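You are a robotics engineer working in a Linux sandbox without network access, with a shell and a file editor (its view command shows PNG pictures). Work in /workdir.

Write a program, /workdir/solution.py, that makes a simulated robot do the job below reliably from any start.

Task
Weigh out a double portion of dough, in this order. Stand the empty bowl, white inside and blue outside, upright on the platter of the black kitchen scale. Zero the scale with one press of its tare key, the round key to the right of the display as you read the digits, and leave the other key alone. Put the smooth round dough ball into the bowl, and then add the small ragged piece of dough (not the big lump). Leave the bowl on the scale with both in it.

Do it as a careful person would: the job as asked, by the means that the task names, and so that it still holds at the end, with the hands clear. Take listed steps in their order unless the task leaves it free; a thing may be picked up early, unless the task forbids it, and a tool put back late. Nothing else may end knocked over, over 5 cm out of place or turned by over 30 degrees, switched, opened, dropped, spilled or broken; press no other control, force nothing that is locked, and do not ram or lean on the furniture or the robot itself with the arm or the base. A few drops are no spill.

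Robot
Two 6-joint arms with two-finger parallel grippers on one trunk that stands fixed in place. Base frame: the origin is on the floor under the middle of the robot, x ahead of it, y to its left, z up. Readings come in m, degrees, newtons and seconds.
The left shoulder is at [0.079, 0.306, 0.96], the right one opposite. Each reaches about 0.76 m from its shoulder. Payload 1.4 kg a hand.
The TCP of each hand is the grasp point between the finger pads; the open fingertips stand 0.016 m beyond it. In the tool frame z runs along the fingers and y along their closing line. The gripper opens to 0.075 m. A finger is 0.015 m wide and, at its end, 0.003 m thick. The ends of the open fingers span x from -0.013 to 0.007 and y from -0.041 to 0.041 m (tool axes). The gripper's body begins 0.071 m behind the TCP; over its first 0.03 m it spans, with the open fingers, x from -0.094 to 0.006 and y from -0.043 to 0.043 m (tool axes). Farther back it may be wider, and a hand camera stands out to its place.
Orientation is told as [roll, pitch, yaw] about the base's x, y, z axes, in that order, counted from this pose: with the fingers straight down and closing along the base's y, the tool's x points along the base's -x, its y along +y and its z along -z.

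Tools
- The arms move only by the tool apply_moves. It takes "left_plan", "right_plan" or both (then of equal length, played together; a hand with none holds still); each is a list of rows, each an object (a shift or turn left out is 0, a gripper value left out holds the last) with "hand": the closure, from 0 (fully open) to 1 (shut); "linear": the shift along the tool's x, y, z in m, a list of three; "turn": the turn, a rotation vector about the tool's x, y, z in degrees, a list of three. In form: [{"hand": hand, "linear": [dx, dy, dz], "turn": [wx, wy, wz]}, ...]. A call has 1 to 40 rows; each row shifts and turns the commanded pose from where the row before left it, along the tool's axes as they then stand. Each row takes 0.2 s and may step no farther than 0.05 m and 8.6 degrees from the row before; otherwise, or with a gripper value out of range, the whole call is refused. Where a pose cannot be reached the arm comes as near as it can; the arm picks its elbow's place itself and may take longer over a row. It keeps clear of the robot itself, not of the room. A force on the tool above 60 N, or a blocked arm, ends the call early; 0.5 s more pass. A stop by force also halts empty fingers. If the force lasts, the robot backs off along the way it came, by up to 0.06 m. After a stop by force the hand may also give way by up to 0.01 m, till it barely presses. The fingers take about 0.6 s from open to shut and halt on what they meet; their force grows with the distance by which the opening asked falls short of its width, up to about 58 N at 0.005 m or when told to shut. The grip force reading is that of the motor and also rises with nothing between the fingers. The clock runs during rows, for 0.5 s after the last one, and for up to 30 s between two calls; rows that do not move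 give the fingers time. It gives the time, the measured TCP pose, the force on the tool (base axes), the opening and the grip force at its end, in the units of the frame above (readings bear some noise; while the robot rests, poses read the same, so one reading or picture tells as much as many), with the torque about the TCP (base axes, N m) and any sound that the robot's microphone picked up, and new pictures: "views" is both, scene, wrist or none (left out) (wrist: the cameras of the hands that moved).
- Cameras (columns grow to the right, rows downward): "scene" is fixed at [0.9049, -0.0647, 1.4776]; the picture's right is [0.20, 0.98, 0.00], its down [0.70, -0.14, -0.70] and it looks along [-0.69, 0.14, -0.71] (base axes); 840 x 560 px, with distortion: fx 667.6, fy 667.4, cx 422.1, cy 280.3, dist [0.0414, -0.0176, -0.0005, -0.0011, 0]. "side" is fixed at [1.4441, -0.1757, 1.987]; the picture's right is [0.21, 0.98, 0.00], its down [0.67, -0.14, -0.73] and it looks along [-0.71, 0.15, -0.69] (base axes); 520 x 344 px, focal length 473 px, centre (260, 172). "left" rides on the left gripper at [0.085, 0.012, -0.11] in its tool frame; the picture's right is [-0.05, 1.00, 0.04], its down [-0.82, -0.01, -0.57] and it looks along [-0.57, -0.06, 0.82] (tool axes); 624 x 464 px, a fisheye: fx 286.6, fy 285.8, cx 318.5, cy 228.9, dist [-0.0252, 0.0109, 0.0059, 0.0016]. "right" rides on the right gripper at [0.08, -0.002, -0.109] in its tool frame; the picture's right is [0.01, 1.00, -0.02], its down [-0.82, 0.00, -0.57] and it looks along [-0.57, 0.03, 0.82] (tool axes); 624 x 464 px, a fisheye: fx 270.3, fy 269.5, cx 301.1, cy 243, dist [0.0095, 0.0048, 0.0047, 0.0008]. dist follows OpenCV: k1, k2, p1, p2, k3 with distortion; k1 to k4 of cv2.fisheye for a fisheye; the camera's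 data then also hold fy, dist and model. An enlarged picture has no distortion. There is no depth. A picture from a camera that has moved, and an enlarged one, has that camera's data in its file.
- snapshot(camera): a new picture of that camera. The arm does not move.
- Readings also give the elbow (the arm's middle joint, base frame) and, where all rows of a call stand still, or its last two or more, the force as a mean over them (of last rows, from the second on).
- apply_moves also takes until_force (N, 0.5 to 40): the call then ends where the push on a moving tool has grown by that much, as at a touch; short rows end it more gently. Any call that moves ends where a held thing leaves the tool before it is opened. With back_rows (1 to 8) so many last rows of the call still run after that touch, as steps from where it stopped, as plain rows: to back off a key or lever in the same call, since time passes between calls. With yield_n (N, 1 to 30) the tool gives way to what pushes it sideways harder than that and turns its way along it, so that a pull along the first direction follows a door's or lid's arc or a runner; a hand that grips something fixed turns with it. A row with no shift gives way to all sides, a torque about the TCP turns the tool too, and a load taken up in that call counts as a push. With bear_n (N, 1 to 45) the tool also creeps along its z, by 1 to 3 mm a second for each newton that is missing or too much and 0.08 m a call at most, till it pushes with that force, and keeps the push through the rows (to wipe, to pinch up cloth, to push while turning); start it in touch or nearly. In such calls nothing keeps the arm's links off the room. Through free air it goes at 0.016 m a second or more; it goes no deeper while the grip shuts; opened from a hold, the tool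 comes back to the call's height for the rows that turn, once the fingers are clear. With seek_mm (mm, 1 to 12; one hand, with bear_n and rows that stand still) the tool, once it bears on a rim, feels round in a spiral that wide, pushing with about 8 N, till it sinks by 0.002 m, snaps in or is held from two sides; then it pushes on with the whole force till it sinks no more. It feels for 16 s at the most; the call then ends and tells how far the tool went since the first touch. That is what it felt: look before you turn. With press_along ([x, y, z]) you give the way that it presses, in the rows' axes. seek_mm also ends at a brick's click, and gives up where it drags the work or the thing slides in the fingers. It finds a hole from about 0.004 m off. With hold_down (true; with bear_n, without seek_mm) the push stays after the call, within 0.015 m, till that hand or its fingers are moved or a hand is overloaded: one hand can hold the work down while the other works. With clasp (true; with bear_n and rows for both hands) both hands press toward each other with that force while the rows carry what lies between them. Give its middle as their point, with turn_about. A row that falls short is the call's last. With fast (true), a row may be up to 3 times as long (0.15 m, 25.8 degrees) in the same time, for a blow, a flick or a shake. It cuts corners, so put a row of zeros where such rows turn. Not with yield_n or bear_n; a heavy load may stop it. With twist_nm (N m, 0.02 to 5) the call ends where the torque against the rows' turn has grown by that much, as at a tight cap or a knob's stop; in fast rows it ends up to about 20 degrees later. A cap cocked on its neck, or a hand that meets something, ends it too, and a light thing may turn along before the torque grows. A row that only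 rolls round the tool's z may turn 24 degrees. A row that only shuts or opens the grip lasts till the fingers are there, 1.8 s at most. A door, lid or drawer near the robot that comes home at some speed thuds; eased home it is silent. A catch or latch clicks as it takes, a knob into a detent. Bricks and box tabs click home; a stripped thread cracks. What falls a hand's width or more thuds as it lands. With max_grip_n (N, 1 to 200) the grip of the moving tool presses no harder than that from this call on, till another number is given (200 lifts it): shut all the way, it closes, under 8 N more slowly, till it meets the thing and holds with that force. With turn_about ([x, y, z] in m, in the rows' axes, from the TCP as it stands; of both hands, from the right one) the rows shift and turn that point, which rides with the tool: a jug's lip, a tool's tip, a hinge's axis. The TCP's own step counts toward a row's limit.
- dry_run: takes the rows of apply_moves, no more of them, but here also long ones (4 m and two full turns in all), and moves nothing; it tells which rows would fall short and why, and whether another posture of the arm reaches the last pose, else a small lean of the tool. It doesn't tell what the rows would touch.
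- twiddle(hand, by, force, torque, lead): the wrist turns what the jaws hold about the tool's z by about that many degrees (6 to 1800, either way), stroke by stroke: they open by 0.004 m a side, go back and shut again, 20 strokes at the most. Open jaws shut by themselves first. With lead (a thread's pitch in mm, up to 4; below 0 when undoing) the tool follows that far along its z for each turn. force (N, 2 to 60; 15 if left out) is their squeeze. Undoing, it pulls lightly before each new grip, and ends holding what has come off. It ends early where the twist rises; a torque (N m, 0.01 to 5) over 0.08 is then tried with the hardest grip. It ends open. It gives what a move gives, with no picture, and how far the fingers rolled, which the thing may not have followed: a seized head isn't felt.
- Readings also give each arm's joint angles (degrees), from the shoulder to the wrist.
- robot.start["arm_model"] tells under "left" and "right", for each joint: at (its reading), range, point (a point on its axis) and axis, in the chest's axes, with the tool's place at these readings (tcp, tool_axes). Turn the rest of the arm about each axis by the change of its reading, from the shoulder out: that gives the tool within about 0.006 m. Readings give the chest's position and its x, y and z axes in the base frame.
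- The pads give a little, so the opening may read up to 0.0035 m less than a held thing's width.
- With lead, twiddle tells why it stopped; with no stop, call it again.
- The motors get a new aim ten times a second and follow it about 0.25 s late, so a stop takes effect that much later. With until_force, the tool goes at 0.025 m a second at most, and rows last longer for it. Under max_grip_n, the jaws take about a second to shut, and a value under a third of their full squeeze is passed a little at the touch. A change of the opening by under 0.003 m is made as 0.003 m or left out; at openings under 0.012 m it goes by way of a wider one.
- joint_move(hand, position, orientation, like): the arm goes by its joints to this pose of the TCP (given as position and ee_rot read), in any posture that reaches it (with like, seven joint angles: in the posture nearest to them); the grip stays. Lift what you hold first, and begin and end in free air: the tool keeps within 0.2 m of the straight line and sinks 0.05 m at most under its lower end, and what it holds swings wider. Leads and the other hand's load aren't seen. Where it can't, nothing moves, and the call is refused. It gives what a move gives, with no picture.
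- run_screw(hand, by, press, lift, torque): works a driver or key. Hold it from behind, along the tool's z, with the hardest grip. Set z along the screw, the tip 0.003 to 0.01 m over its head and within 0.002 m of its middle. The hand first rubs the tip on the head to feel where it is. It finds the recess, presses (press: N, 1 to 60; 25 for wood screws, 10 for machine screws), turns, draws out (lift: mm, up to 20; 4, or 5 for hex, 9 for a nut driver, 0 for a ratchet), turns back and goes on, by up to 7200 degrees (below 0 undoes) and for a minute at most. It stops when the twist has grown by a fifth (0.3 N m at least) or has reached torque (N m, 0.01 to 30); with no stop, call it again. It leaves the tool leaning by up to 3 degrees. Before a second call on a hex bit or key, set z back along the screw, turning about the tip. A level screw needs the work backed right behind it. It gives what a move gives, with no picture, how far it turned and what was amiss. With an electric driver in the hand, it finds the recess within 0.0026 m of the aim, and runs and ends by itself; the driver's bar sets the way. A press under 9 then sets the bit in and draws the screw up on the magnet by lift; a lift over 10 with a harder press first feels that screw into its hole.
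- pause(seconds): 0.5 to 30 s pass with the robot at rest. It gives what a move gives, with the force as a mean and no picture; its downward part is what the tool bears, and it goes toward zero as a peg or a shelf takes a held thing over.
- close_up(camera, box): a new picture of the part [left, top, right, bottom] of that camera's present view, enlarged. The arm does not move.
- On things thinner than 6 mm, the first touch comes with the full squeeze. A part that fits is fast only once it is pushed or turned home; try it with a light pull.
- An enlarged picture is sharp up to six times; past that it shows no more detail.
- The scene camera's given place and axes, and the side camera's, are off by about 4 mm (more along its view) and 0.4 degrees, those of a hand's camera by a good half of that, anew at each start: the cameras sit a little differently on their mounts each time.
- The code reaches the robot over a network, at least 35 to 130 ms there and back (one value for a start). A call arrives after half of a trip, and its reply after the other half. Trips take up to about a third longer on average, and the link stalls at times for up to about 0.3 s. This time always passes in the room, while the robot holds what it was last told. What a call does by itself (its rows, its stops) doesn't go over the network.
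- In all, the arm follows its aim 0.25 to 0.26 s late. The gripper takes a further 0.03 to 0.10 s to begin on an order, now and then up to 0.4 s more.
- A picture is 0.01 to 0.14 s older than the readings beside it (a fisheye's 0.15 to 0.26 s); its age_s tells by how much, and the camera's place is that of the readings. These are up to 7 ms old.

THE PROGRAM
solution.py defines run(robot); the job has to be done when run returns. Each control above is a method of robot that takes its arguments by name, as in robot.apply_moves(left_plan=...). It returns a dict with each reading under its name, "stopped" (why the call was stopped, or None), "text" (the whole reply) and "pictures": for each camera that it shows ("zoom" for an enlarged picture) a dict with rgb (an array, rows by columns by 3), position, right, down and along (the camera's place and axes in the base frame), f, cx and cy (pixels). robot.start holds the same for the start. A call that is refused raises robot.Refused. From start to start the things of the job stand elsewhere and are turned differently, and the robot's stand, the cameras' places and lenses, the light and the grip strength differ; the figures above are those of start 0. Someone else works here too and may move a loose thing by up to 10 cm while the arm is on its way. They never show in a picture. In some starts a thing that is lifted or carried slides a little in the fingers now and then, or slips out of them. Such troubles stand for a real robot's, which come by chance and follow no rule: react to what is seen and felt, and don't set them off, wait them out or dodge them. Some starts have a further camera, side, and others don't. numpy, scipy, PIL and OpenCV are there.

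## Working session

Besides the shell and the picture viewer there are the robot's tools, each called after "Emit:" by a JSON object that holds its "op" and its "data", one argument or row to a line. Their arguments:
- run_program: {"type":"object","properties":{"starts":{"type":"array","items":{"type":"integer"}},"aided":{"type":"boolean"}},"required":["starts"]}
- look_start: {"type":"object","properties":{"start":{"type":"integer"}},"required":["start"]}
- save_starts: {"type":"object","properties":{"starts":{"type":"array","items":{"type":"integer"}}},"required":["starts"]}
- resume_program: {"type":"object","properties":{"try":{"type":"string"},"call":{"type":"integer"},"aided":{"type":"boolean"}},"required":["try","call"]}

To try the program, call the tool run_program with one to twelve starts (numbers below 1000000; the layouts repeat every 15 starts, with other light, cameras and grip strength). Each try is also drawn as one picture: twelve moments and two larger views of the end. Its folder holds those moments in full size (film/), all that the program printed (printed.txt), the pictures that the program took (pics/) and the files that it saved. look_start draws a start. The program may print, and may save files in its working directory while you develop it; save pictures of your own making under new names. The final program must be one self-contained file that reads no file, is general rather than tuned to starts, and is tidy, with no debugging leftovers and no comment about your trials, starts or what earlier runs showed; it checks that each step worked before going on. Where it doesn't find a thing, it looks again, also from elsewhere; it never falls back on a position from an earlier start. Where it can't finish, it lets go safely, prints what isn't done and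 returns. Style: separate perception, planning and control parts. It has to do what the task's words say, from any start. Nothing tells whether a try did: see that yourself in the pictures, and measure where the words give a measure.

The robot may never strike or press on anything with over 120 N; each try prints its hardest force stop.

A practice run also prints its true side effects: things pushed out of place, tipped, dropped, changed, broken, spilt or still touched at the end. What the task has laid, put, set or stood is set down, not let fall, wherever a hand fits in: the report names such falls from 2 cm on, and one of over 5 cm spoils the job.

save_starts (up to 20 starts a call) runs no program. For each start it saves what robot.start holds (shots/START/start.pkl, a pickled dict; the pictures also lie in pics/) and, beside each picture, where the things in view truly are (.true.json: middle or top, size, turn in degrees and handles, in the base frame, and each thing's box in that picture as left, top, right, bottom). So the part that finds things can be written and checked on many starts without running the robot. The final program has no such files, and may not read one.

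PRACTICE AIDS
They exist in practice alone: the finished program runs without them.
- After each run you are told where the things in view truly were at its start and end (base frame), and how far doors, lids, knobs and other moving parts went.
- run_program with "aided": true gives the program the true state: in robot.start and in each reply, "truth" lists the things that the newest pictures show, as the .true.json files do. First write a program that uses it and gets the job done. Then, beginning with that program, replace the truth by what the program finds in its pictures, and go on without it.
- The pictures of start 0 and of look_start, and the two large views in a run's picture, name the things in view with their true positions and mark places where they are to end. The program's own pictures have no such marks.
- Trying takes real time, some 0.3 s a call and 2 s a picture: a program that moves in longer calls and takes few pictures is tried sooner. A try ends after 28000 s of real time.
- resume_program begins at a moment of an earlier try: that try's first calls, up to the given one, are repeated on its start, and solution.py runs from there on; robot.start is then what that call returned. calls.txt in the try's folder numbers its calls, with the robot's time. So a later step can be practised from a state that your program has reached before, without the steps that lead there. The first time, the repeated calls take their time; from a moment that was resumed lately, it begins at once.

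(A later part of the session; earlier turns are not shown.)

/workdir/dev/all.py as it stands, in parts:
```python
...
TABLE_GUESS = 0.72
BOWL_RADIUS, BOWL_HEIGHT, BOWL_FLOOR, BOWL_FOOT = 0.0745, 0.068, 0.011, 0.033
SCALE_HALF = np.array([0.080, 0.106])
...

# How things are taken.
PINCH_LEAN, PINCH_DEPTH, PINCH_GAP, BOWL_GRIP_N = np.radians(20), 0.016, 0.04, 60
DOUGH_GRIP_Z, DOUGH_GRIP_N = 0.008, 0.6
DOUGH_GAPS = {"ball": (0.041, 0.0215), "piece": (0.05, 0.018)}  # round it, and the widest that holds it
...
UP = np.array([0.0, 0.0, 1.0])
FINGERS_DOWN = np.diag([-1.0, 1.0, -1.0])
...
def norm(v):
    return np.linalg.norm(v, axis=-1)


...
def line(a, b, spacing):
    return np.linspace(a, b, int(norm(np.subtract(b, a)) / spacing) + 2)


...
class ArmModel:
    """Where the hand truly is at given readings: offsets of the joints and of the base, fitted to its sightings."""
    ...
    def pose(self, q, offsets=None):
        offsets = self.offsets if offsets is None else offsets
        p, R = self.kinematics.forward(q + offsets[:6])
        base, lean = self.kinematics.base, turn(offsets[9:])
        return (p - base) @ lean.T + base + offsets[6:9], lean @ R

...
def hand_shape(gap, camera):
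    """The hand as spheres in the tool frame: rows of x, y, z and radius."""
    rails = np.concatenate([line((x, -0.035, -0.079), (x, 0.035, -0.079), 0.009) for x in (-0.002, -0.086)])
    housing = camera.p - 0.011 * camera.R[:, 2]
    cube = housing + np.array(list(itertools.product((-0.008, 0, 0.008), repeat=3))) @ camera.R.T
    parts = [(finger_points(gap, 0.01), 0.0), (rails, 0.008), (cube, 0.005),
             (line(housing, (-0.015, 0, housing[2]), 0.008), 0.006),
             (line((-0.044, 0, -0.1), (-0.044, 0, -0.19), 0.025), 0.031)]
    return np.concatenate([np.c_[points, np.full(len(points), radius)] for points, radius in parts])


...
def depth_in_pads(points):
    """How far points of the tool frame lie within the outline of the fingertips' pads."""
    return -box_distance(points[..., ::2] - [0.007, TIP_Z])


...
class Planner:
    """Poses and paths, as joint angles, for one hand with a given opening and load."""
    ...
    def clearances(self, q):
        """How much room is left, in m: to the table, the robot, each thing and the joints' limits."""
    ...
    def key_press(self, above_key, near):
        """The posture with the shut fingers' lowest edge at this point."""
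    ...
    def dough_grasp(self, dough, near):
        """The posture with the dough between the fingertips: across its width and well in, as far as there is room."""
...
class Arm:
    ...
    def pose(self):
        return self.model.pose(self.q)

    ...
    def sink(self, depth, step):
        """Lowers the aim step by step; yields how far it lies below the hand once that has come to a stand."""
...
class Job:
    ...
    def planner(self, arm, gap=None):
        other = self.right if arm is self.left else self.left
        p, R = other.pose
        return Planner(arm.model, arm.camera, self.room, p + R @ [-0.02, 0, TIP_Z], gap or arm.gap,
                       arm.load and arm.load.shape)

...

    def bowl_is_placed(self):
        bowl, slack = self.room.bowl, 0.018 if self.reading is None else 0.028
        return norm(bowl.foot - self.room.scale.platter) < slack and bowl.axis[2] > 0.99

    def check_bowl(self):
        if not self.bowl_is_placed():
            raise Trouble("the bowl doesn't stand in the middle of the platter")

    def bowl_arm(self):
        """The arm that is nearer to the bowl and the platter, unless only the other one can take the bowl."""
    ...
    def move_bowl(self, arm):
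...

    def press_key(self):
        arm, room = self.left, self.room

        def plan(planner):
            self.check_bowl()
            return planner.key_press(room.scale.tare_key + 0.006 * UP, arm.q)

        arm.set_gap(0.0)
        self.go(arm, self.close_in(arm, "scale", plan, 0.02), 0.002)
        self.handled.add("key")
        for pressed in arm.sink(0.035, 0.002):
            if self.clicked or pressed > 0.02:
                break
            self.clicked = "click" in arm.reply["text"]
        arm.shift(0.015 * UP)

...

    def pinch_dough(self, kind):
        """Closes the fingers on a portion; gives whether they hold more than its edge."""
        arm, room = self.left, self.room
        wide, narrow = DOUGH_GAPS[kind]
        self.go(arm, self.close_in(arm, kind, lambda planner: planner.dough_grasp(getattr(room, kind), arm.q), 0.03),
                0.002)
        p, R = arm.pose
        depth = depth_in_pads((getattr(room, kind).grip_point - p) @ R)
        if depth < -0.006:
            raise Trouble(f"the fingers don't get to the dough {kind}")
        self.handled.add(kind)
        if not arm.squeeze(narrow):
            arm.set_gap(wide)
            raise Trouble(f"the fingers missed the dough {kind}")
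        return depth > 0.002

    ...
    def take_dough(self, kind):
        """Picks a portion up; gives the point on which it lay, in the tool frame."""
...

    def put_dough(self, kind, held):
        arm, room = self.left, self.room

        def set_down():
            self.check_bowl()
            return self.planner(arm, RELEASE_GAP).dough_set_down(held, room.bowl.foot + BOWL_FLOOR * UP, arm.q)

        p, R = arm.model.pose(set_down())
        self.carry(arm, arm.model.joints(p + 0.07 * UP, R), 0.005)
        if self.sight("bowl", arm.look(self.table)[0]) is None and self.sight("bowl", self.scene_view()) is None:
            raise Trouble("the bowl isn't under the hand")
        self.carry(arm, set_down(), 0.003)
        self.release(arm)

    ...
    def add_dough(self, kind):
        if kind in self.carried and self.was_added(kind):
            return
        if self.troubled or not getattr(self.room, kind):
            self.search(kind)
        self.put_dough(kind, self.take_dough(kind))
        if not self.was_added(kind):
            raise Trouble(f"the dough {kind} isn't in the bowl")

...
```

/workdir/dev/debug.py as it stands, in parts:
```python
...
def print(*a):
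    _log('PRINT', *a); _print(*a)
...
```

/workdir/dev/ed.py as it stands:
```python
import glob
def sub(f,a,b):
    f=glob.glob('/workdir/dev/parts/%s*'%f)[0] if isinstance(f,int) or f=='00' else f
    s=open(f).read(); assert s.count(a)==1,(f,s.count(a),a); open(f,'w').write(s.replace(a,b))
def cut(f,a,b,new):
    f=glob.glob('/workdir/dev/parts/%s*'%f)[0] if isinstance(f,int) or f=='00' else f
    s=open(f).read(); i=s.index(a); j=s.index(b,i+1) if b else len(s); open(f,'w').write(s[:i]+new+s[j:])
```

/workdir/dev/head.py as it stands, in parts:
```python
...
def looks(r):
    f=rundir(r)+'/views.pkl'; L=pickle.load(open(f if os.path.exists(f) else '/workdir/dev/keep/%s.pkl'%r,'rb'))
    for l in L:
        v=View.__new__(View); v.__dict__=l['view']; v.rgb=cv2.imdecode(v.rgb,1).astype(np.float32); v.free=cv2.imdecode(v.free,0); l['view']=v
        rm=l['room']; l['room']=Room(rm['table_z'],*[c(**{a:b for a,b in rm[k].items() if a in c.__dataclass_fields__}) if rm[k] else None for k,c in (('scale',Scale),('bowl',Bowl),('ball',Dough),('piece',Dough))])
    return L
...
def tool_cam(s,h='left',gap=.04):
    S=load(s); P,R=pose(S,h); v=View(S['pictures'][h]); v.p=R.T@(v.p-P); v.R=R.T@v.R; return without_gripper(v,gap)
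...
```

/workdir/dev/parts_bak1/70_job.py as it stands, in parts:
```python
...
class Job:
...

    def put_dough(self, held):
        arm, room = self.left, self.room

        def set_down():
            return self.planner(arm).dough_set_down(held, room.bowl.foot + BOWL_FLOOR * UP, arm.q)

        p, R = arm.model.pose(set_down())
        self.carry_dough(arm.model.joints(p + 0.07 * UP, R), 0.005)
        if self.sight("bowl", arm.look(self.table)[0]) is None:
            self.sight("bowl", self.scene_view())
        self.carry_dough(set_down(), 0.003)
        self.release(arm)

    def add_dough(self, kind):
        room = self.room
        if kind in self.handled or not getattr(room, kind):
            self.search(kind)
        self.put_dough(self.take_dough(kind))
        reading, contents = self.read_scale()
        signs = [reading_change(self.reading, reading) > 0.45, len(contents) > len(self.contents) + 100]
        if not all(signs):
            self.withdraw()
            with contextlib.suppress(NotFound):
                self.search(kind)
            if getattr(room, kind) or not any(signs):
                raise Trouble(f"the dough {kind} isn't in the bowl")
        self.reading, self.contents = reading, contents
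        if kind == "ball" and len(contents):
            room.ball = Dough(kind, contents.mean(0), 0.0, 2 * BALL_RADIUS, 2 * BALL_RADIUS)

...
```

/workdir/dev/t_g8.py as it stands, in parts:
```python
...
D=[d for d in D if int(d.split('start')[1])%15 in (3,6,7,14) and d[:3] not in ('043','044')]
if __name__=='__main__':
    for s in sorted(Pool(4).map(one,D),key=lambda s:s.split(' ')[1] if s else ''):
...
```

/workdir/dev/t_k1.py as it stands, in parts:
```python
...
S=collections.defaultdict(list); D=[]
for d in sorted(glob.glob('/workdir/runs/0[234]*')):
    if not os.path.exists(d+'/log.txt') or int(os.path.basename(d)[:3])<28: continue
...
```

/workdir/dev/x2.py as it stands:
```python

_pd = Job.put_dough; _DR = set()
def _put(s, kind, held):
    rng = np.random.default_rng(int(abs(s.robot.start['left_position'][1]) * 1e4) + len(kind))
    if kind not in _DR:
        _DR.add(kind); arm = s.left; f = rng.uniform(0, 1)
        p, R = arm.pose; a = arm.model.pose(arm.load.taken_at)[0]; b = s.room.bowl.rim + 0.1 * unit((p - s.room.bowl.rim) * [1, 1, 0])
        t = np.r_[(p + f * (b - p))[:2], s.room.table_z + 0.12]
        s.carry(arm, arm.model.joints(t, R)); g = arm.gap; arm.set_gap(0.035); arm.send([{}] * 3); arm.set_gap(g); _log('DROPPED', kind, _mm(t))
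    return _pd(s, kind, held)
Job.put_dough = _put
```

```bash
cd /workdir/dev; python - <<'E'
from ed import *
sub('00',"BOWL_RADIUS, BOWL_HEIGHT, BOWL_FLOOR, BOWL_FOOT = 0.0745, 0.068, 0.011, 0.033","BOWL_RADIUS, BOWL_HEIGHT, BOWL_FLOOR = 0.0745, 0.068, 0.011")
sub('00',"# How things are taken.\n","# How things are taken and pressed.\n")
sub('00',"DOUGH_GRIP_Z, DOUGH_GRIP_N =","KEY_HOVER, KEY_TRAVEL = 0.006, 0.002\nDOUGH_GRIP_Z, DOUGH_GRIP_N =")
sub(50,"""    rails = np.concatenate([line((x, -0.035, -0.079), (x, 0.035, -0.079), 0.009) for x in (-0.002, -0.086)])
""","""    corners = [(-0.044 + 0.042 * x, 0.035 * y, -0.079) for x, y in ((1, 1), (1, -1), (-1, -1), (-1, 1))]
    plate = np.concatenate([line(a, b, 0.009)[1:] for a, b in zip(corners, np.roll(corners, 1, 0))])
""")
sub(50,"(rails, 0.008)","(plate, 0.008)")
sub(70,"""            return planner.key_press(room.scale.tare_key + 0.006 * UP, arm.q)
""","""            rim = room.bowl.rim + (KEY_HOVER + KEY_TRAVEL) * UP  # the hand has to clear it for the whole stroke
            planner.room = replace(room, bowl=replace(room.bowl, rim=rim))
            return planner.key_press(room.scale.tare_key + KEY_HOVER * UP, arm.q)
""")
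sub(70,"""        for pressed in arm.sink(0.035, 0.002):
            if self.clicked or pressed > 0.02:
""","""        below_key = arm.pose[0][2] - KEY_HOVER - KEY_TRAVEL - 0.009
        for pressed in arm.sink(0.05, 0.002):
            if self.clicked or pressed > 0.03 or arm.pose[0][2] < below_key:
""")
sub(70,"""    def bowl_is_placed(self):
        bowl, slack = self.room.bowl, 0.018 if self.reading is None else 0.028
        return norm(bowl.foot - self.room.scale.platter) < slack and bowl.axis[2] > 0.99
""","""    def bowl_is_placed(self, spare=0.0):
        bowl, slack = self.room.bowl, 0.028 if self.clicked else 0.02
        return norm(bowl.foot - self.room.scale.platter) < slack - spare and bowl.axis[2] > 0.99
""")
sub(70,"""        if not self.bowl_is_placed():
            self.move_bowl(self.bowl_arm())""","""        if not self.bowl_is_placed(spare=0.006):  # the cameras may differ by this much
            self.move_bowl(self.bowl_arm())""")
sub(70,"def put_dough(self, kind, held):","def put_dough(self, held):")
sub(70,"self.put_dough(kind, self.take_dough(kind))","self.put_dough(self.take_dough(kind))")
sub('x2.py',"def _put(s, kind, held):\n","def _put(s, held):\n    kind = 'piece' if 'piece' in s.carried else 'ball'\n")
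sub('x2.py',"_pd(s, kind, held)","_pd(s, held)")
E
cat > t_k2.py <<'E'
from head import *
from multiprocessing import Pool
def one(d):
    try: LL=looks(d)
    except Exception as e: return ''
    L=[l for l in LL if l['step']=='press_key']
    if not L: return ''
    l=L[0]; cam=tool_cam(0,gap=0); cam.p,cam.R=l['cam']; m=ArmModel(1); m.offsets=l['offsets']; room=l['room']; s='%s L%d'%(d,int(d.split('start')[1])%15)
    pl=Planner(m,cam,replace(room,bowl=replace(room.bowl,rim=room.bowl.rim+.008*UP)),np.array([.3,-.4,1]),1e-4)
    def ypr(q): return Rotation.from_matrix(m.pose(q)[1]@FINGERS_DOWN).as_euler('ZYX',degrees=True).round().astype(int).tolist()
    try: q=pl.key_press(room.scale.tare_key+.006*UP,l['q']); s+=' key %s %s'%(ypr(q),(pl.clearances(q)*1e3).round().astype(int).tolist())
    except NoRoom: s+=' NOROOM'
    L=[l for l in LL if l['step']=='pinch_dough']
    if L:
        l=L[0]; m.offsets=l['offsets']; room=l['room']; pl=Planner(m,cam,room,np.array([.3,-.4,1]),.041)
        try: q=pl.dough_grasp(room.ball,l['q']); p,R=m.pose(q); s+=' ball %s %.1f'%(ypr(q),depth_in_pads((room.ball.grip_point-p)@R)*1e3)
        except NoRoom: s+=' NOROOM'
    return s
D=sorted({os.path.basename(d).replace('.pkl','') for d in glob.glob('/workdir/runs/0[234]*')+glob.glob('keep/02[49]_start*')})
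D=[d for d in D if (int(d.split('start')[1])%15==0 and d>'024') or d[:3]=='045' or d in ('029_start74','029_start59','040_start3014','029_start48','040_start3011','040_start3012')]
if __name__=='__main__':
    for s in Pool(2).map(one,D):
        if s: print(s)
E
python t_k2.py
```

```text
024_start0 L0 key [89, 29, 16] [26, 26, 72, 4, 27, 9, 58, 15, 18, 39, 68]
024_start15 L0 key [89, 29, 17] [26, 24, 71, 4, 26, 7, 81, 59, 14, 15, 38, 69]
029_start48 L3 key [76, 0, -5] [28, 25, 67, 6, 56, 16, 114, 114, 57, 54, 84, 37] ball [90, 38, 0] 4.1
029_start59 L14 key [78, 11, -4] [27, 38, 96, 5, 62, 20, 101, 68, 49, 52, 72, 45] ball [19, 38, 9] 3.3
029_start74 L14 key [77, 14, -4] [27, 40, 98, 5, 61, 25, 99, 63, 46, 59, 68, 46] ball [19, 39, 8] 2.5
031_start30 L0 key [89, 28, 17] [26, 26, 72, 4, 26, 9, 59, 15, 18, 39, 70]
031_start45 L0 key [90, 30, 17] [26, 25, 72, 4, 26, 8, 60, 13, 19, 36, 71]
034_start30 L0 key [89, 30, 17] [26, 25, 72, 4, 25, 7, 56, 12, 16, 36, 70]
040_start3011 L11 key [90, 15, 0] [27, 32, 74, 5, 60, 24, 77, 74, 44, 59, 68, 52] ball [15, 34, 1] 6.6
040_start3012 L12 key [-93, -6, 10] [27, 43, 101, 5, 76, 20, 119, 126, 59, 73, 87, 46] ball [8, 35, -1] 7.1
040_start3014 L14 key [82, 0, -4] [28, 34, 89, 6, 70, 22, 103, 87, 61, 53, 85, 44] ball [20, 38, 9] 3.3
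045_start4019 L14 key [85, 13, 0] [27, 41, 95, 5, 65, 25, 96, 65, 48, 68, 70, 48] ball [22, 36, 12] 3.8
045_start4023 L3 key [67, 5, -9] [27, 25, 66, 5, 51, 19, 111, 104, 51, 49, 77, 38] ball [87, 39, 0] 6.4
045_start4026 L6 key [-88, -14, 7] [27, 33, 111, 5, 77, 20, 113, 119, 59, 46, 87, 64] ball [17, 31, 4] 4.5
045_start4027 L7 key [-92, 0, 13] [27, 46, 135, 5, 75, 24, 121, 137, 58, 85, 81, 91] ball [47, 34, 12] 4.2
045_start4034 L14 key [89, 8, 0] [27, 39, 88, 5, 69, 25, 95, 75, 54, 64, 77, 44] ball [22, 37, 12] 2.6
045_start4038 L3 key [-86, -11, 4] [27, 27, 69, 5, 76, 15, 132, 135, 61, 42, 89, 35] ball [89, 39, 0] 6.0
045_start4042 L7 key [-93, 0, 11] [27, 47, 143, 5, 75, 24, 120, 144, 59, 89, 82, 92] ball [25, 28, 0] 5.4
045_start4049 L14 key [87, 7, 0] [27, 39, 89, 5, 68, 24, 95, 76, 55, 65, 78, 45] ball [19, 37, 7] 4.0
045_start4064 L14 key [73, 15, -5] [27, 40, 99, 5, 58, 24, 103, 64, 44, 60, 67, 49] ball [36, 32, 1] 4.0
047_start105 L0 key [89, 29, 18] [26, 25, 72, 4, 25, 8, 61, 13, 16, 37, 71]
```

```bash
cd /workdir/dev && awk 'length>120' parts/*.py; cat build.sh; ./build.sh final; wc -l /workdir/solution.py; diff <(cat good4.py) /workdir/solution.py
```

```text
#!/bin/bash
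cd /workdir/dev
if [ "$1" = final ]; then cat parts/*.py > ../solution.py; else cat parts/*.py debug.py > ../solution.py; fi
python -c "compile(open('/workdir/solution.py').read(),'s','exec')"; wc -l ../solution.py
1840 ../solution.py
1840 /workdir/solution.py
35c35
< BOWL_RADIUS, BOWL_HEIGHT, BOWL_FLOOR, BOWL_FOOT = 0.0745, 0.068, 0.011, 0.033
---
> BOWL_RADIUS, BOWL_HEIGHT, BOWL_FLOOR = 0.0745, 0.068, 0.011
43c43
< # How things are taken.
---
> # How things are taken and pressed.
44a45
> KEY_HOVER, KEY_TRAVEL = 0.006, 0.002
940c941,942
<     rails = np.concatenate([line((x, -0.035, -0.079), (x, 0.035, -0.079), 0.009) for x in (-0.002, -0.086)])
---
>     corners = [(-0.044 + 0.042 * x, 0.035 * y, -0.079) for x, y in ((1, 1), (1, -1), (-1, -1), (-1, 1))]
>     plate = np.concatenate([line(a, b, 0.009)[1:] for a, b in zip(corners, np.roll(corners, 1, 0))])
943c945
<     parts = [(finger_points(gap, 0.01), 0.0), (rails, 0.008), (cube, 0.005),
---
>     parts = [(finger_points(gap, 0.01), 0.0), (plate, 0.008), (cube, 0.005),
1590,1592c1592,1594
<     def bowl_is_placed(self):
<         bowl, slack = self.room.bowl, 0.018 if self.reading is None else 0.028
<         return norm(bowl.foot - self.room.scale.platter) < slack and bowl.axis[2] > 0.99
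---
>     def bowl_is_placed(self, spare=0.0):
>         bowl, slack = self.room.bowl, 0.028 if self.clicked else 0.02
>         return norm(bowl.foot - self.room.scale.platter) < slack - spare and bowl.axis[2] > 0.99
1676c1678
<         if not self.bowl_is_placed():
---
>         if not self.bowl_is_placed(spare=0.006):  # the cameras may differ by this much
1692c1694,1696
<             return planner.key_press(room.scale.tare_key + 0.006 * UP, arm.q)
---
>             rim = room.bowl.rim + (KEY_HOVER + KEY_TRAVEL) * UP  # the hand has to clear it for the whole stroke
>             planner.room = replace(room, bowl=replace(room.bowl, rim=rim))
>             return planner.key_press(room.scale.tare_key + KEY_HOVER * UP, arm.q)
1697,1698c1701,1703
<         for pressed in arm.sink(0.035, 0.002):
<             if self.clicked or pressed > 0.02:
---
>         below_key = arm.pose[0][2] - KEY_HOVER - KEY_TRAVEL - 0.009
>         for pressed in arm.sink(0.05, 0.002):
>             if self.clicked or pressed > 0.03 or arm.pose[0][2] < below_key:
1771c1776
<     def put_dough(self, kind, held):
---
>     def put_dough(self, held):
1800c1805
<         self.put_dough(kind, self.take_dough(kind))
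---
>         self.put_dough(self.take_dough(kind))
```

Emit:
{"op": "run_program", "data": {
  "starts": [106,107,108,109,110,111,112,113,114,115,116,117]
}}

```text
start 106: the program ran to its end; ended at 224 s after 181 calls; force stops 0; side effects: none; picture: runs/048_start106/film.png
truly, at the start (base frame, m): cereal bowl middle [0.281, -0.326, 0.75], turned 104.0 degrees; scale platter top [0.293, -0.077, 0.744], turned 169.0 degrees; tare key middle [0.267, 0.034, 0.737], slid to -0.0 (shut 0.0, open 0.002); dough ball middle [0.279, 0.186, 0.729]; torn dough piece middle [0.377, 0.168, 0.724]; power key middle [0.359, 0.015, 0.737], slid to -0.0 (shut 0.0, open 0.002); kitchen scale middle [0.299, -0.047, 0.73], turned 169.0 degrees
truly, at the end (base frame, m): cereal bowl middle [0.291, -0.073, 0.778], turned 121.0 degrees; scale platter top [0.293, -0.078, 0.744], turned 169.0 degrees; tare key middle [0.267, 0.033, 0.737], slid to -0.0 (shut 0.0, open 0.002); dough ball middle [0.295, -0.082, 0.764]; torn dough piece middle [0.282, -0.049, 0.764]; ball tray middle [0.589, -0.326, 0.725], turned 84.0 degrees; kitchen scale middle [0.299, -0.048, 0.73], turned 169.0 degrees; power key middle [0.359, 0.014, 0.737], slid to -0.0 (shut 0.0, open 0.002)
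truly, parts that move: tare key slides from 0 (shut) to 2 (open) mm: -0 at the start, -0 to 1.3 on the way, -0 at the end; power key slides from 0 (shut) to 2 (open) mm: -0 at the start, -0 to -0 on the way, -0 at the end
Done: the bowl stands on the zeroed scale with both portions of dough in it.

start 107: the program ran to its end; ended at 217 s after 172 calls; force stops 0; side effects: none; picture: runs/048_start107/film.png
truly, at the start (base frame, m): cereal bowl middle [0.583, -0.106, 0.759], turned 115.0 degrees; scale platter top [0.384, 0.07, 0.753], turned -147.0 degrees; tare key middle [0.288, 0.13, 0.746], slid to -0.0 (shut 0.0, open 0.002); dough ball middle [0.169, 0.208, 0.737]; torn dough piece middle [0.242, 0.276, 0.733]; power key middle [0.366, 0.182, 0.746], slid to -0.0 (shut 0.0, open 0.002); kitchen scale middle [0.367, 0.095, 0.739], turned -147.0 degrees; dough lump middle [0.397, 0.51, 0.751]; dough tray middle [0.425, 0.494, 0.733], turned 136.0 degrees
truly, at the end (base frame, m): cereal bowl middle [0.383, 0.07, 0.787], turned 129.0 degrees; scale platter top [0.384, 0.07, 0.753], turned -147.0 degrees; tare key middle [0.288, 0.13, 0.746], slid to -0.0 (shut 0.0, open 0.002); dough ball middle [0.391, 0.069, 0.774]; torn dough piece middle [0.36, 0.056, 0.773]; dough lump middle [0.397, 0.51, 0.751]; dough tray middle [0.425, 0.494, 0.733], turned 136.0 degrees; power key middle [0.366, 0.182, 0.746], slid to -0.0 (shut 0.0, open 0.002); kitchen scale middle [0.367, 0.095, 0.739], turned -147.0 degrees
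truly, parts that move: tare key slides from 0 (shut) to 2 (open) mm: -0 at the start, -0 to 1.5 on the way, -0 at the end; power key slides from 0 (shut) to 2 (open) mm: -0 at the start, -0 to -0 on the way, -0 at the end
Done: the bowl stands on the zeroed scale with both portions of dough in it.

start 108: the program ran to its end; ended at 221 s after 155 calls; force stops 0; side effects: none; picture: runs/048_start108/film.png
truly, at the start (base frame, m): cereal bowl middle [0.556, 0.033, 0.763], turned 46.0 degrees; scale platter top [0.351, 0.244, 0.757], turned -129.0 degrees; tare key middle [0.241, 0.273, 0.75], slid to -0.0 (shut 0.0, open 0.002); dough ball middle [0.142, 0.404, 0.741]; torn dough piece middle [0.222, 0.462, 0.737]; power key middle [0.301, 0.346, 0.75], slid to -0.0 (shut 0.0, open 0.002); kitchen scale middle [0.328, 0.263, 0.743], turned -129.0 degrees; dough lump middle [0.405, 0.675, 0.755]; dough tray middle [0.43, 0.656, 0.737], turned 129.0 degrees
truly, at the end (base frame, m): cereal bowl middle [0.348, 0.246, 0.791], turned 93.0 degrees; scale platter top [0.351, 0.244, 0.757], turned -129.0 degrees; tare key middle [0.241, 0.273, 0.75], slid to -0.0 (shut 0.0, open 0.002); dough ball middle [0.36, 0.251, 0.778]; torn dough piece middle [0.341, 0.221, 0.776]; power key middle [0.301, 0.346, 0.75], slid to -0.0 (shut 0.0, open 0.002); kitchen scale middle [0.328, 0.263, 0.743], turned -129.0 degrees; dough lump middle [0.405, 0.675, 0.755]; dough tray middle [0.43, 0.656, 0.737], turned 129.0 degrees
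truly, parts that move: tare key slides from 0 (shut) to 2 (open) mm: -0 at the start, -0 to 1.5 on the way, -0 at the end; power key slides from 0 (shut) to 2 (open) mm: -0 at the start, -0 to -0 on the way, -0 at the end
Done: the bowl stands on the zeroed scale with both portions of dough in it.

start 109: the program ran to its end; ended at 219 s after 171 calls; force stops 0; side effects: none; picture: runs/048_start109/film.png
truly, at the start (base frame, m): cereal bowl middle [0.565, -0.116, 0.746], turned 129.0 degrees; scale platter top [0.442, 0.05, 0.74], turned -139.0 degrees; tare key middle [0.338, 0.097, 0.733], slid to -0.0 (shut 0.0, open 0.002); dough ball middle [0.221, 0.201, 0.725]; torn dough piece middle [0.297, 0.266, 0.72]; power key middle [0.409, 0.159, 0.733], slid to -0.0 (shut 0.0, open 0.002); kitchen scale middle [0.422, 0.073, 0.726], turned -139.0 degrees; dough lump middle [0.459, 0.495, 0.738]; dough tray middle [0.487, 0.478, 0.72], turned 134.0 degrees
truly, at the end (base frame, m): cereal bowl middle [0.441, 0.054, 0.774], turned 150.0 degrees; scale platter top [0.442, 0.05, 0.74], turned -139.0 degrees; tare key middle [0.338, 0.097, 0.733], slid to -0.0 (shut 0.0, open 0.002); dough ball middle [0.444, 0.048, 0.76]; torn dough piece middle [0.456, 0.081, 0.76]; dough lump middle [0.459, 0.495, 0.738]; dough tray middle [0.487, 0.478, 0.72], turned 134.0 degrees; power key middle [0.409, 0.159, 0.733], slid to -0.0 (shut 0.0, open 0.002); kitchen scale middle [0.422, 0.073, 0.726], turned -139.0 degrees
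truly, parts that move: tare key slides from 0 (shut) to 2 (open) mm: -0 at the start, -0 to 1.5 on the way, -0 at the end; power key slides from 0 (shut) to 2 (open) mm: -0 at the start, -0 to -0 on the way, -0 at the end
Done: the bowl stands on the zeroed scale with both portions of dough in it.

start 110: the program ran to its end; ended at 227 s after 174 calls; force stops 0; side effects: none; picture: runs/048_start110/film.png
truly, at the start (base frame, m): cereal bowl middle [0.481, -0.076, 0.758], turned -134.0 degrees; scale platter top [0.375, 0.173, 0.751], turned -129.0 degrees; tare key middle [0.265, 0.201, 0.744], slid to -0.0 (shut 0.0, open 0.002); dough ball middle [0.176, 0.33, 0.736]; torn dough piece middle [0.258, 0.386, 0.731]; power key middle [0.324, 0.275, 0.744], slid to -0.0 (shut 0.0, open 0.002); kitchen scale middle [0.352, 0.192, 0.737], turned -129.0 degrees; dough lump middle [0.445, 0.595, 0.749]; dough tray middle [0.471, 0.575, 0.732], turned 127.0 degrees
truly, at the end (base frame, m): cereal bowl middle [0.379, 0.174, 0.785], turned -140.0 degrees; scale platter top [0.375, 0.173, 0.751], turned -129.0 degrees; tare key middle [0.265, 0.201, 0.744], slid to -0.0 (shut 0.0, open 0.002); dough ball middle [0.384, 0.162, 0.772]; torn dough piece middle [0.382, 0.201, 0.772]; power key middle [0.324, 0.275, 0.744], slid to -0.0 (shut 0.0, open 0.002); kitchen scale middle [0.352, 0.192, 0.737], turned -129.0 degrees; dough lump middle [0.445, 0.595, 0.749]; dough tray middle [0.471, 0.575, 0.732], turned 127.0 degrees
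truly, parts that move: tare key slides from 0 (shut) to 2 (open) mm: -0 at the start, -0 to 1.5 on the way, -0 at the end; power key slides from 0 (shut) to 2 (open) mm: -0 at the start, -0 to -0 on the way, -0 at the end
Done: the bowl stands on the zeroed scale with both portions of dough in it.

start 111: the program ran to its end; ended at 253 s after 173 calls; force stops 0; side effects: none; picture: runs/048_start111/film.png
truly, at the start (base frame, m): cereal bowl middle [0.522, -0.174, 0.752], turned 125.0 degrees; scale platter top [0.351, 0.112, 0.745], turned -130.0 degrees; tare key middle [0.242, 0.143, 0.739], slid to -0.0 (shut 0.0, open 0.002); dough ball middle [0.156, 0.272, 0.73]; torn dough piece middle [0.238, 0.328, 0.725]; power key middle [0.302, 0.215, 0.739], slid to -0.0 (shut 0.0, open 0.002); kitchen scale middle [0.328, 0.132, 0.732], turned -130.0 degrees; dough lump middle [0.425, 0.537, 0.744]; dough tray middle [0.45, 0.517, 0.726], turned 127.0 degrees
truly, at the end (base frame, m): cereal bowl middle [0.351, 0.114, 0.779], turned 153.0 degrees; scale platter top [0.351, 0.112, 0.745], turned -130.0 degrees; tare key middle [0.242, 0.143, 0.739], slid to -0.0 (shut 0.0, open 0.002); dough ball middle [0.351, 0.105, 0.766]; torn dough piece middle [0.383, 0.116, 0.767]; power key middle [0.302, 0.215, 0.739], slid to -0.0 (shut 0.0, open 0.002); dough lump middle [0.425, 0.537, 0.744]; dough tray middle [0.45, 0.517, 0.726], turned 127.0 degrees; kitchen scale middle [0.328, 0.132, 0.732], turned -130.0 degrees
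truly, parts that move: tare key slides from 0 (shut) to 2 (open) mm: -0 at the start, -0 to 1.5 on the way, -0 at the end; power key slides from 0 (shut) to 2 (open) mm: -0 at the start, -0 to -0 on the way, -0 at the end
Done: the bowl stands on the zeroed scale with both portions of dough in it.

start 112: the program ran to its end; ended at 232 s after 169 calls; force stops 0; side effects: none; picture: runs/048_start112/film.png
truly, at the start (base frame, m): cereal bowl middle [0.564, -0.14, 0.749], turned 152.0 degrees; scale platter top [0.387, 0.107, 0.743], turned -129.0 degrees; tare key middle [0.277, 0.135, 0.736], slid to -0.0 (shut 0.0, open 0.002); dough ball middle [0.172, 0.234, 0.728]; torn dough piece middle [0.243, 0.303, 0.723]; power key middle [0.336, 0.208, 0.736], slid to -0.0 (shut 0.0, open 0.002); kitchen scale middle [0.364, 0.126, 0.729], turned -129.0 degrees
truly, at the end (base frame, m): cereal bowl middle [0.389, 0.108, 0.777], turned -173.0 degrees; scale platter top [0.387, 0.107, 0.743], turned -129.0 degrees; tare key middle [0.277, 0.135, 0.736], slid to -0.0 (shut 0.0, open 0.002); dough ball middle [0.394, 0.095, 0.763]; torn dough piece middle [0.413, 0.121, 0.764]; power key middle [0.336, 0.208, 0.736], slid to -0.0 (shut 0.0, open 0.002); dough lump middle [0.393, 0.54, 0.741]; dough tray middle [0.421, 0.525, 0.724], turned 137.0 degrees; kitchen scale middle [0.364, 0.126, 0.729], turned -129.0 degrees
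truly, parts that move: tare key slides from 0 (shut) to 2 (open) mm: -0 at the start, -0 to 1.5 on the way, -0 at the end; power key slides from 0 (shut) to 2 (open) mm: -0 at the start, -0 to -0 on the way, -0 at the end
Done: the bowl stands on the zeroed scale with both portions of dough in it.

start 113: the program ran to its end; ended at 239 s after 169 calls; force stops 0; side effects: none; picture: runs/048_start113/film.png
truly, at the start (base frame, m): cereal bowl middle [0.548, -0.136, 0.756], turned 110.0 degrees; scale platter top [0.399, 0.109, 0.75], turned -146.0 degrees; tare key middle [0.303, 0.168, 0.743], slid to -0.0 (shut 0.0, open 0.002); dough ball middle [0.205, 0.264, 0.735]; torn dough piece middle [0.285, 0.323, 0.73]; power key middle [0.381, 0.221, 0.743], slid to -0.0 (shut 0.0, open 0.002); kitchen scale middle [0.383, 0.134, 0.736], turned -146.0 degrees; dough lump middle [0.465, 0.538, 0.748]; dough tray middle [0.491, 0.519, 0.73], turned 129.0 degrees
truly, at the end (base frame, m): cereal bowl middle [0.403, 0.108, 0.784], turned 143.0 degrees; scale platter top [0.399, 0.109, 0.75], turned -146.0 degrees; tare key middle [0.303, 0.168, 0.743], slid to -0.0 (shut 0.0, open 0.002); dough ball middle [0.408, 0.099, 0.77]; torn dough piece middle [0.432, 0.119, 0.774]; power key middle [0.381, 0.221, 0.743], slid to -0.0 (shut 0.0, open 0.002); dough lump middle [0.465, 0.538, 0.748]; dough tray middle [0.491, 0.519, 0.73], turned 129.0 degrees; kitchen scale middle [0.383, 0.134, 0.736], turned -146.0 degrees
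truly, parts that move: tare key slides from 0 (shut) to 2 (open) mm: -0 at the start, -0 to 1.5 on the way, -0 at the end; power key slides from 0 (shut) to 2 (open) mm: -0 at the start, -0 to -0 on the way, -0 at the end
Done: the bowl stands on the zeroed scale with both portions of dough in it.

start 114: the program ran to its end; ended at 219 s after 178 calls; force stops 0; side effects: none; picture: runs/048_start114/film.png
truly, at the start (base frame, m): cereal bowl middle [0.262, -0.304, 0.744], turned 97.0 degrees; scale platter top [0.339, -0.097, 0.738], turned -171.0 degrees; tare key middle [0.277, -0.002, 0.731], slid to -0.0 (shut 0.0, open 0.002); dough ball middle [0.279, 0.142, 0.723]; torn dough piece middle [0.378, 0.139, 0.718]; power key middle [0.37, 0.012, 0.731], slid to -0.0 (shut 0.0, open 0.002); kitchen scale middle [0.334, -0.068, 0.724], turned -171.0 degrees; ball tray middle [0.661, -0.318, 0.718], turned 93.0 degrees
truly, at the end (base frame, m): cereal bowl middle [0.337, -0.099, 0.772], turned 104.0 degrees; scale platter top [0.339, -0.097, 0.738], turned -171.0 degrees; tare key middle [0.277, -0.002, 0.731], slid to -0.0 (shut 0.0, open 0.002); dough ball middle [0.335, -0.111, 0.759]; torn dough piece middle [0.343, -0.075, 0.757]; kitchen scale middle [0.334, -0.068, 0.724], turned -171.0 degrees; ball tray middle [0.661, -0.318, 0.718], turned 93.0 degrees; power key middle [0.37, 0.012, 0.731], slid to -0.0 (shut 0.0, open 0.002)
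truly, parts that move: tare key slides from 0 (shut) to 2 (open) mm: -0 at the start, -0 to 1.5 on the way, -0 at the end; power key slides from 0 (shut) to 2 (open) mm: -0 at the start, -0 to -0 on the way, -0 at the end
Done: the bowl stands on the zeroed scale with both portions of dough in it.

start 115: the program ran to its end; ended at 228 s after 175 calls; force stops 0; side effects: none; picture: runs/048_start115/film.png
truly, at the start (base frame, m): cereal bowl middle [0.358, -0.356, 0.75], turned -165.0 degrees; scale platter top [0.332, -0.094, 0.744], turned 175.0 degrees; tare key middle [0.294, 0.013, 0.737], slid to -0.0 (shut 0.0, open 0.002); dough ball middle [0.264, 0.154, 0.728]; torn dough piece middle [0.363, 0.155, 0.724]; power key middle [0.388, 0.005, 0.737], slid to -0.0 (shut 0.0, open 0.002); kitchen scale middle [0.334, -0.064, 0.73], turned 175.0 degrees; ball tray middle [0.669, -0.286, 0.724], turned 96.0 degrees
truly, at the end (base frame, m): cereal bowl middle [0.332, -0.095, 0.778], turned -132.0 degrees; scale platter top [0.332, -0.094, 0.744], turned 175.0 degrees; tare key middle [0.294, 0.013, 0.737], slid to -0.0 (shut 0.0, open 0.002); dough ball middle [0.338, -0.098, 0.764]; torn dough piece middle [0.309, -0.111, 0.764]; kitchen scale middle [0.334, -0.064, 0.73], turned 175.0 degrees; dough lump middle [0.635, 0.225, 0.742]; ball tray middle [0.669, -0.286, 0.724], turned 96.0 degrees; power key middle [0.388, 0.005, 0.737], slid to -0.0 (shut 0.0, open 0.002)
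truly, parts that move: tare key slides from 0 (shut) to 2 (open) mm: -0 at the start, -0 to 1.3 on the way, -0 at the end; power key slides from 0 (shut) to 2 (open) mm: -0 at the start, -0 to -0 on the way, -0 at the end
Done: the bowl stands on the zeroed scale with both portions of dough in it.

start 116: the program ran to its end; ended at 257 s after 211 calls; force stops 0; side effects: none; picture: runs/048_start116/film.png
truly, at the start (base frame, m): cereal bowl middle [0.488, -0.06, 0.759], turned 51.0 degrees; scale platter top [0.341, 0.231, 0.753], turned -144.0 degrees; tare key middle [0.243, 0.288, 0.746], slid to -0.0 (shut 0.0, open 0.002); dough ball middle [0.149, 0.39, 0.738]; torn dough piece middle [0.23, 0.448, 0.733]; power key middle [0.319, 0.343, 0.746], slid to -0.0 (shut 0.0, open 0.002); kitchen scale middle [0.324, 0.256, 0.739], turned -144.0 degrees; dough lump middle [0.413, 0.661, 0.751]; dough tray middle [0.439, 0.641, 0.733], turned 128.0 degrees
truly, at the end (base frame, m): cereal bowl middle [0.342, 0.232, 0.787], turned 108.0 degrees; scale platter top [0.341, 0.231, 0.753], turned -144.0 degrees; tare key middle [0.243, 0.288, 0.746], slid to -0.0 (shut 0.0, open 0.002); dough ball middle [0.352, 0.232, 0.773]; torn dough piece middle [0.318, 0.227, 0.775]; power key middle [0.319, 0.343, 0.746], slid to -0.0 (shut 0.0, open 0.002); kitchen scale middle [0.324, 0.256, 0.739], turned -144.0 degrees; dough lump middle [0.413, 0.661, 0.751]; dough tray middle [0.439, 0.641, 0.733], turned 128.0 degrees
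truly, parts that move: tare key slides from 0 (shut) to 2 (open) mm: -0 at the start, -0 to 1.5 on the way, -0 at the end; power key slides from 0 (shut) to 2 (open) mm: -0 at the start, -0 to -0 on the way, -0 at the end
Done: the bowl stands on the zeroed scale with both portions of dough in it.

start 117: the program ran to its end; ended at 216 s after 156 calls; force stops 0; side effects: none; picture: runs/048_start117/film.png
truly, at the start (base frame, m): cereal bowl middle [0.547, 0.019, 0.76], turned 168.0 degrees; scale platter top [0.37, 0.191, 0.754], turned -137.0 degrees; tare key middle [0.265, 0.234, 0.747], slid to -0.0 (shut 0.0, open 0.002); dough ball middle [0.147, 0.316, 0.738]; torn dough piece middle [0.218, 0.386, 0.734]; power key middle [0.334, 0.299, 0.747], slid to -0.0 (shut 0.0, open 0.002); kitchen scale middle [0.35, 0.213, 0.74], turned -137.0 degrees; dough lump middle [0.364, 0.625, 0.752]; dough tray middle [0.392, 0.61, 0.734], turned 138.0 degrees
truly, at the end (base frame, m): cereal bowl middle [0.381, 0.19, 0.788], turned -149.0 degrees; scale platter top [0.37, 0.191, 0.754], turned -137.0 degrees; tare key middle [0.265, 0.234, 0.747], slid to -0.0 (shut 0.0, open 0.002); dough ball middle [0.387, 0.199, 0.774]; torn dough piece middle [0.381, 0.167, 0.774]; power key middle [0.334, 0.299, 0.747], slid to -0.0 (shut 0.0, open 0.002); kitchen scale middle [0.35, 0.213, 0.74], turned -137.0 degrees; dough lump middle [0.364, 0.625, 0.752]; dough tray middle [0.392, 0.61, 0.734], turned 138.0 degrees
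truly, parts that move: tare key slides from 0 (shut) to 2 (open) mm: -0 at the start, -0 to 1.5 on the way, -0 at the end; power key slides from 0 (shut) to 2 (open) mm: -0 at the start, -0 to -0 on the way, -0 at the end
Done: the bowl stands on the zeroed scale with both portions of dough in it.
```

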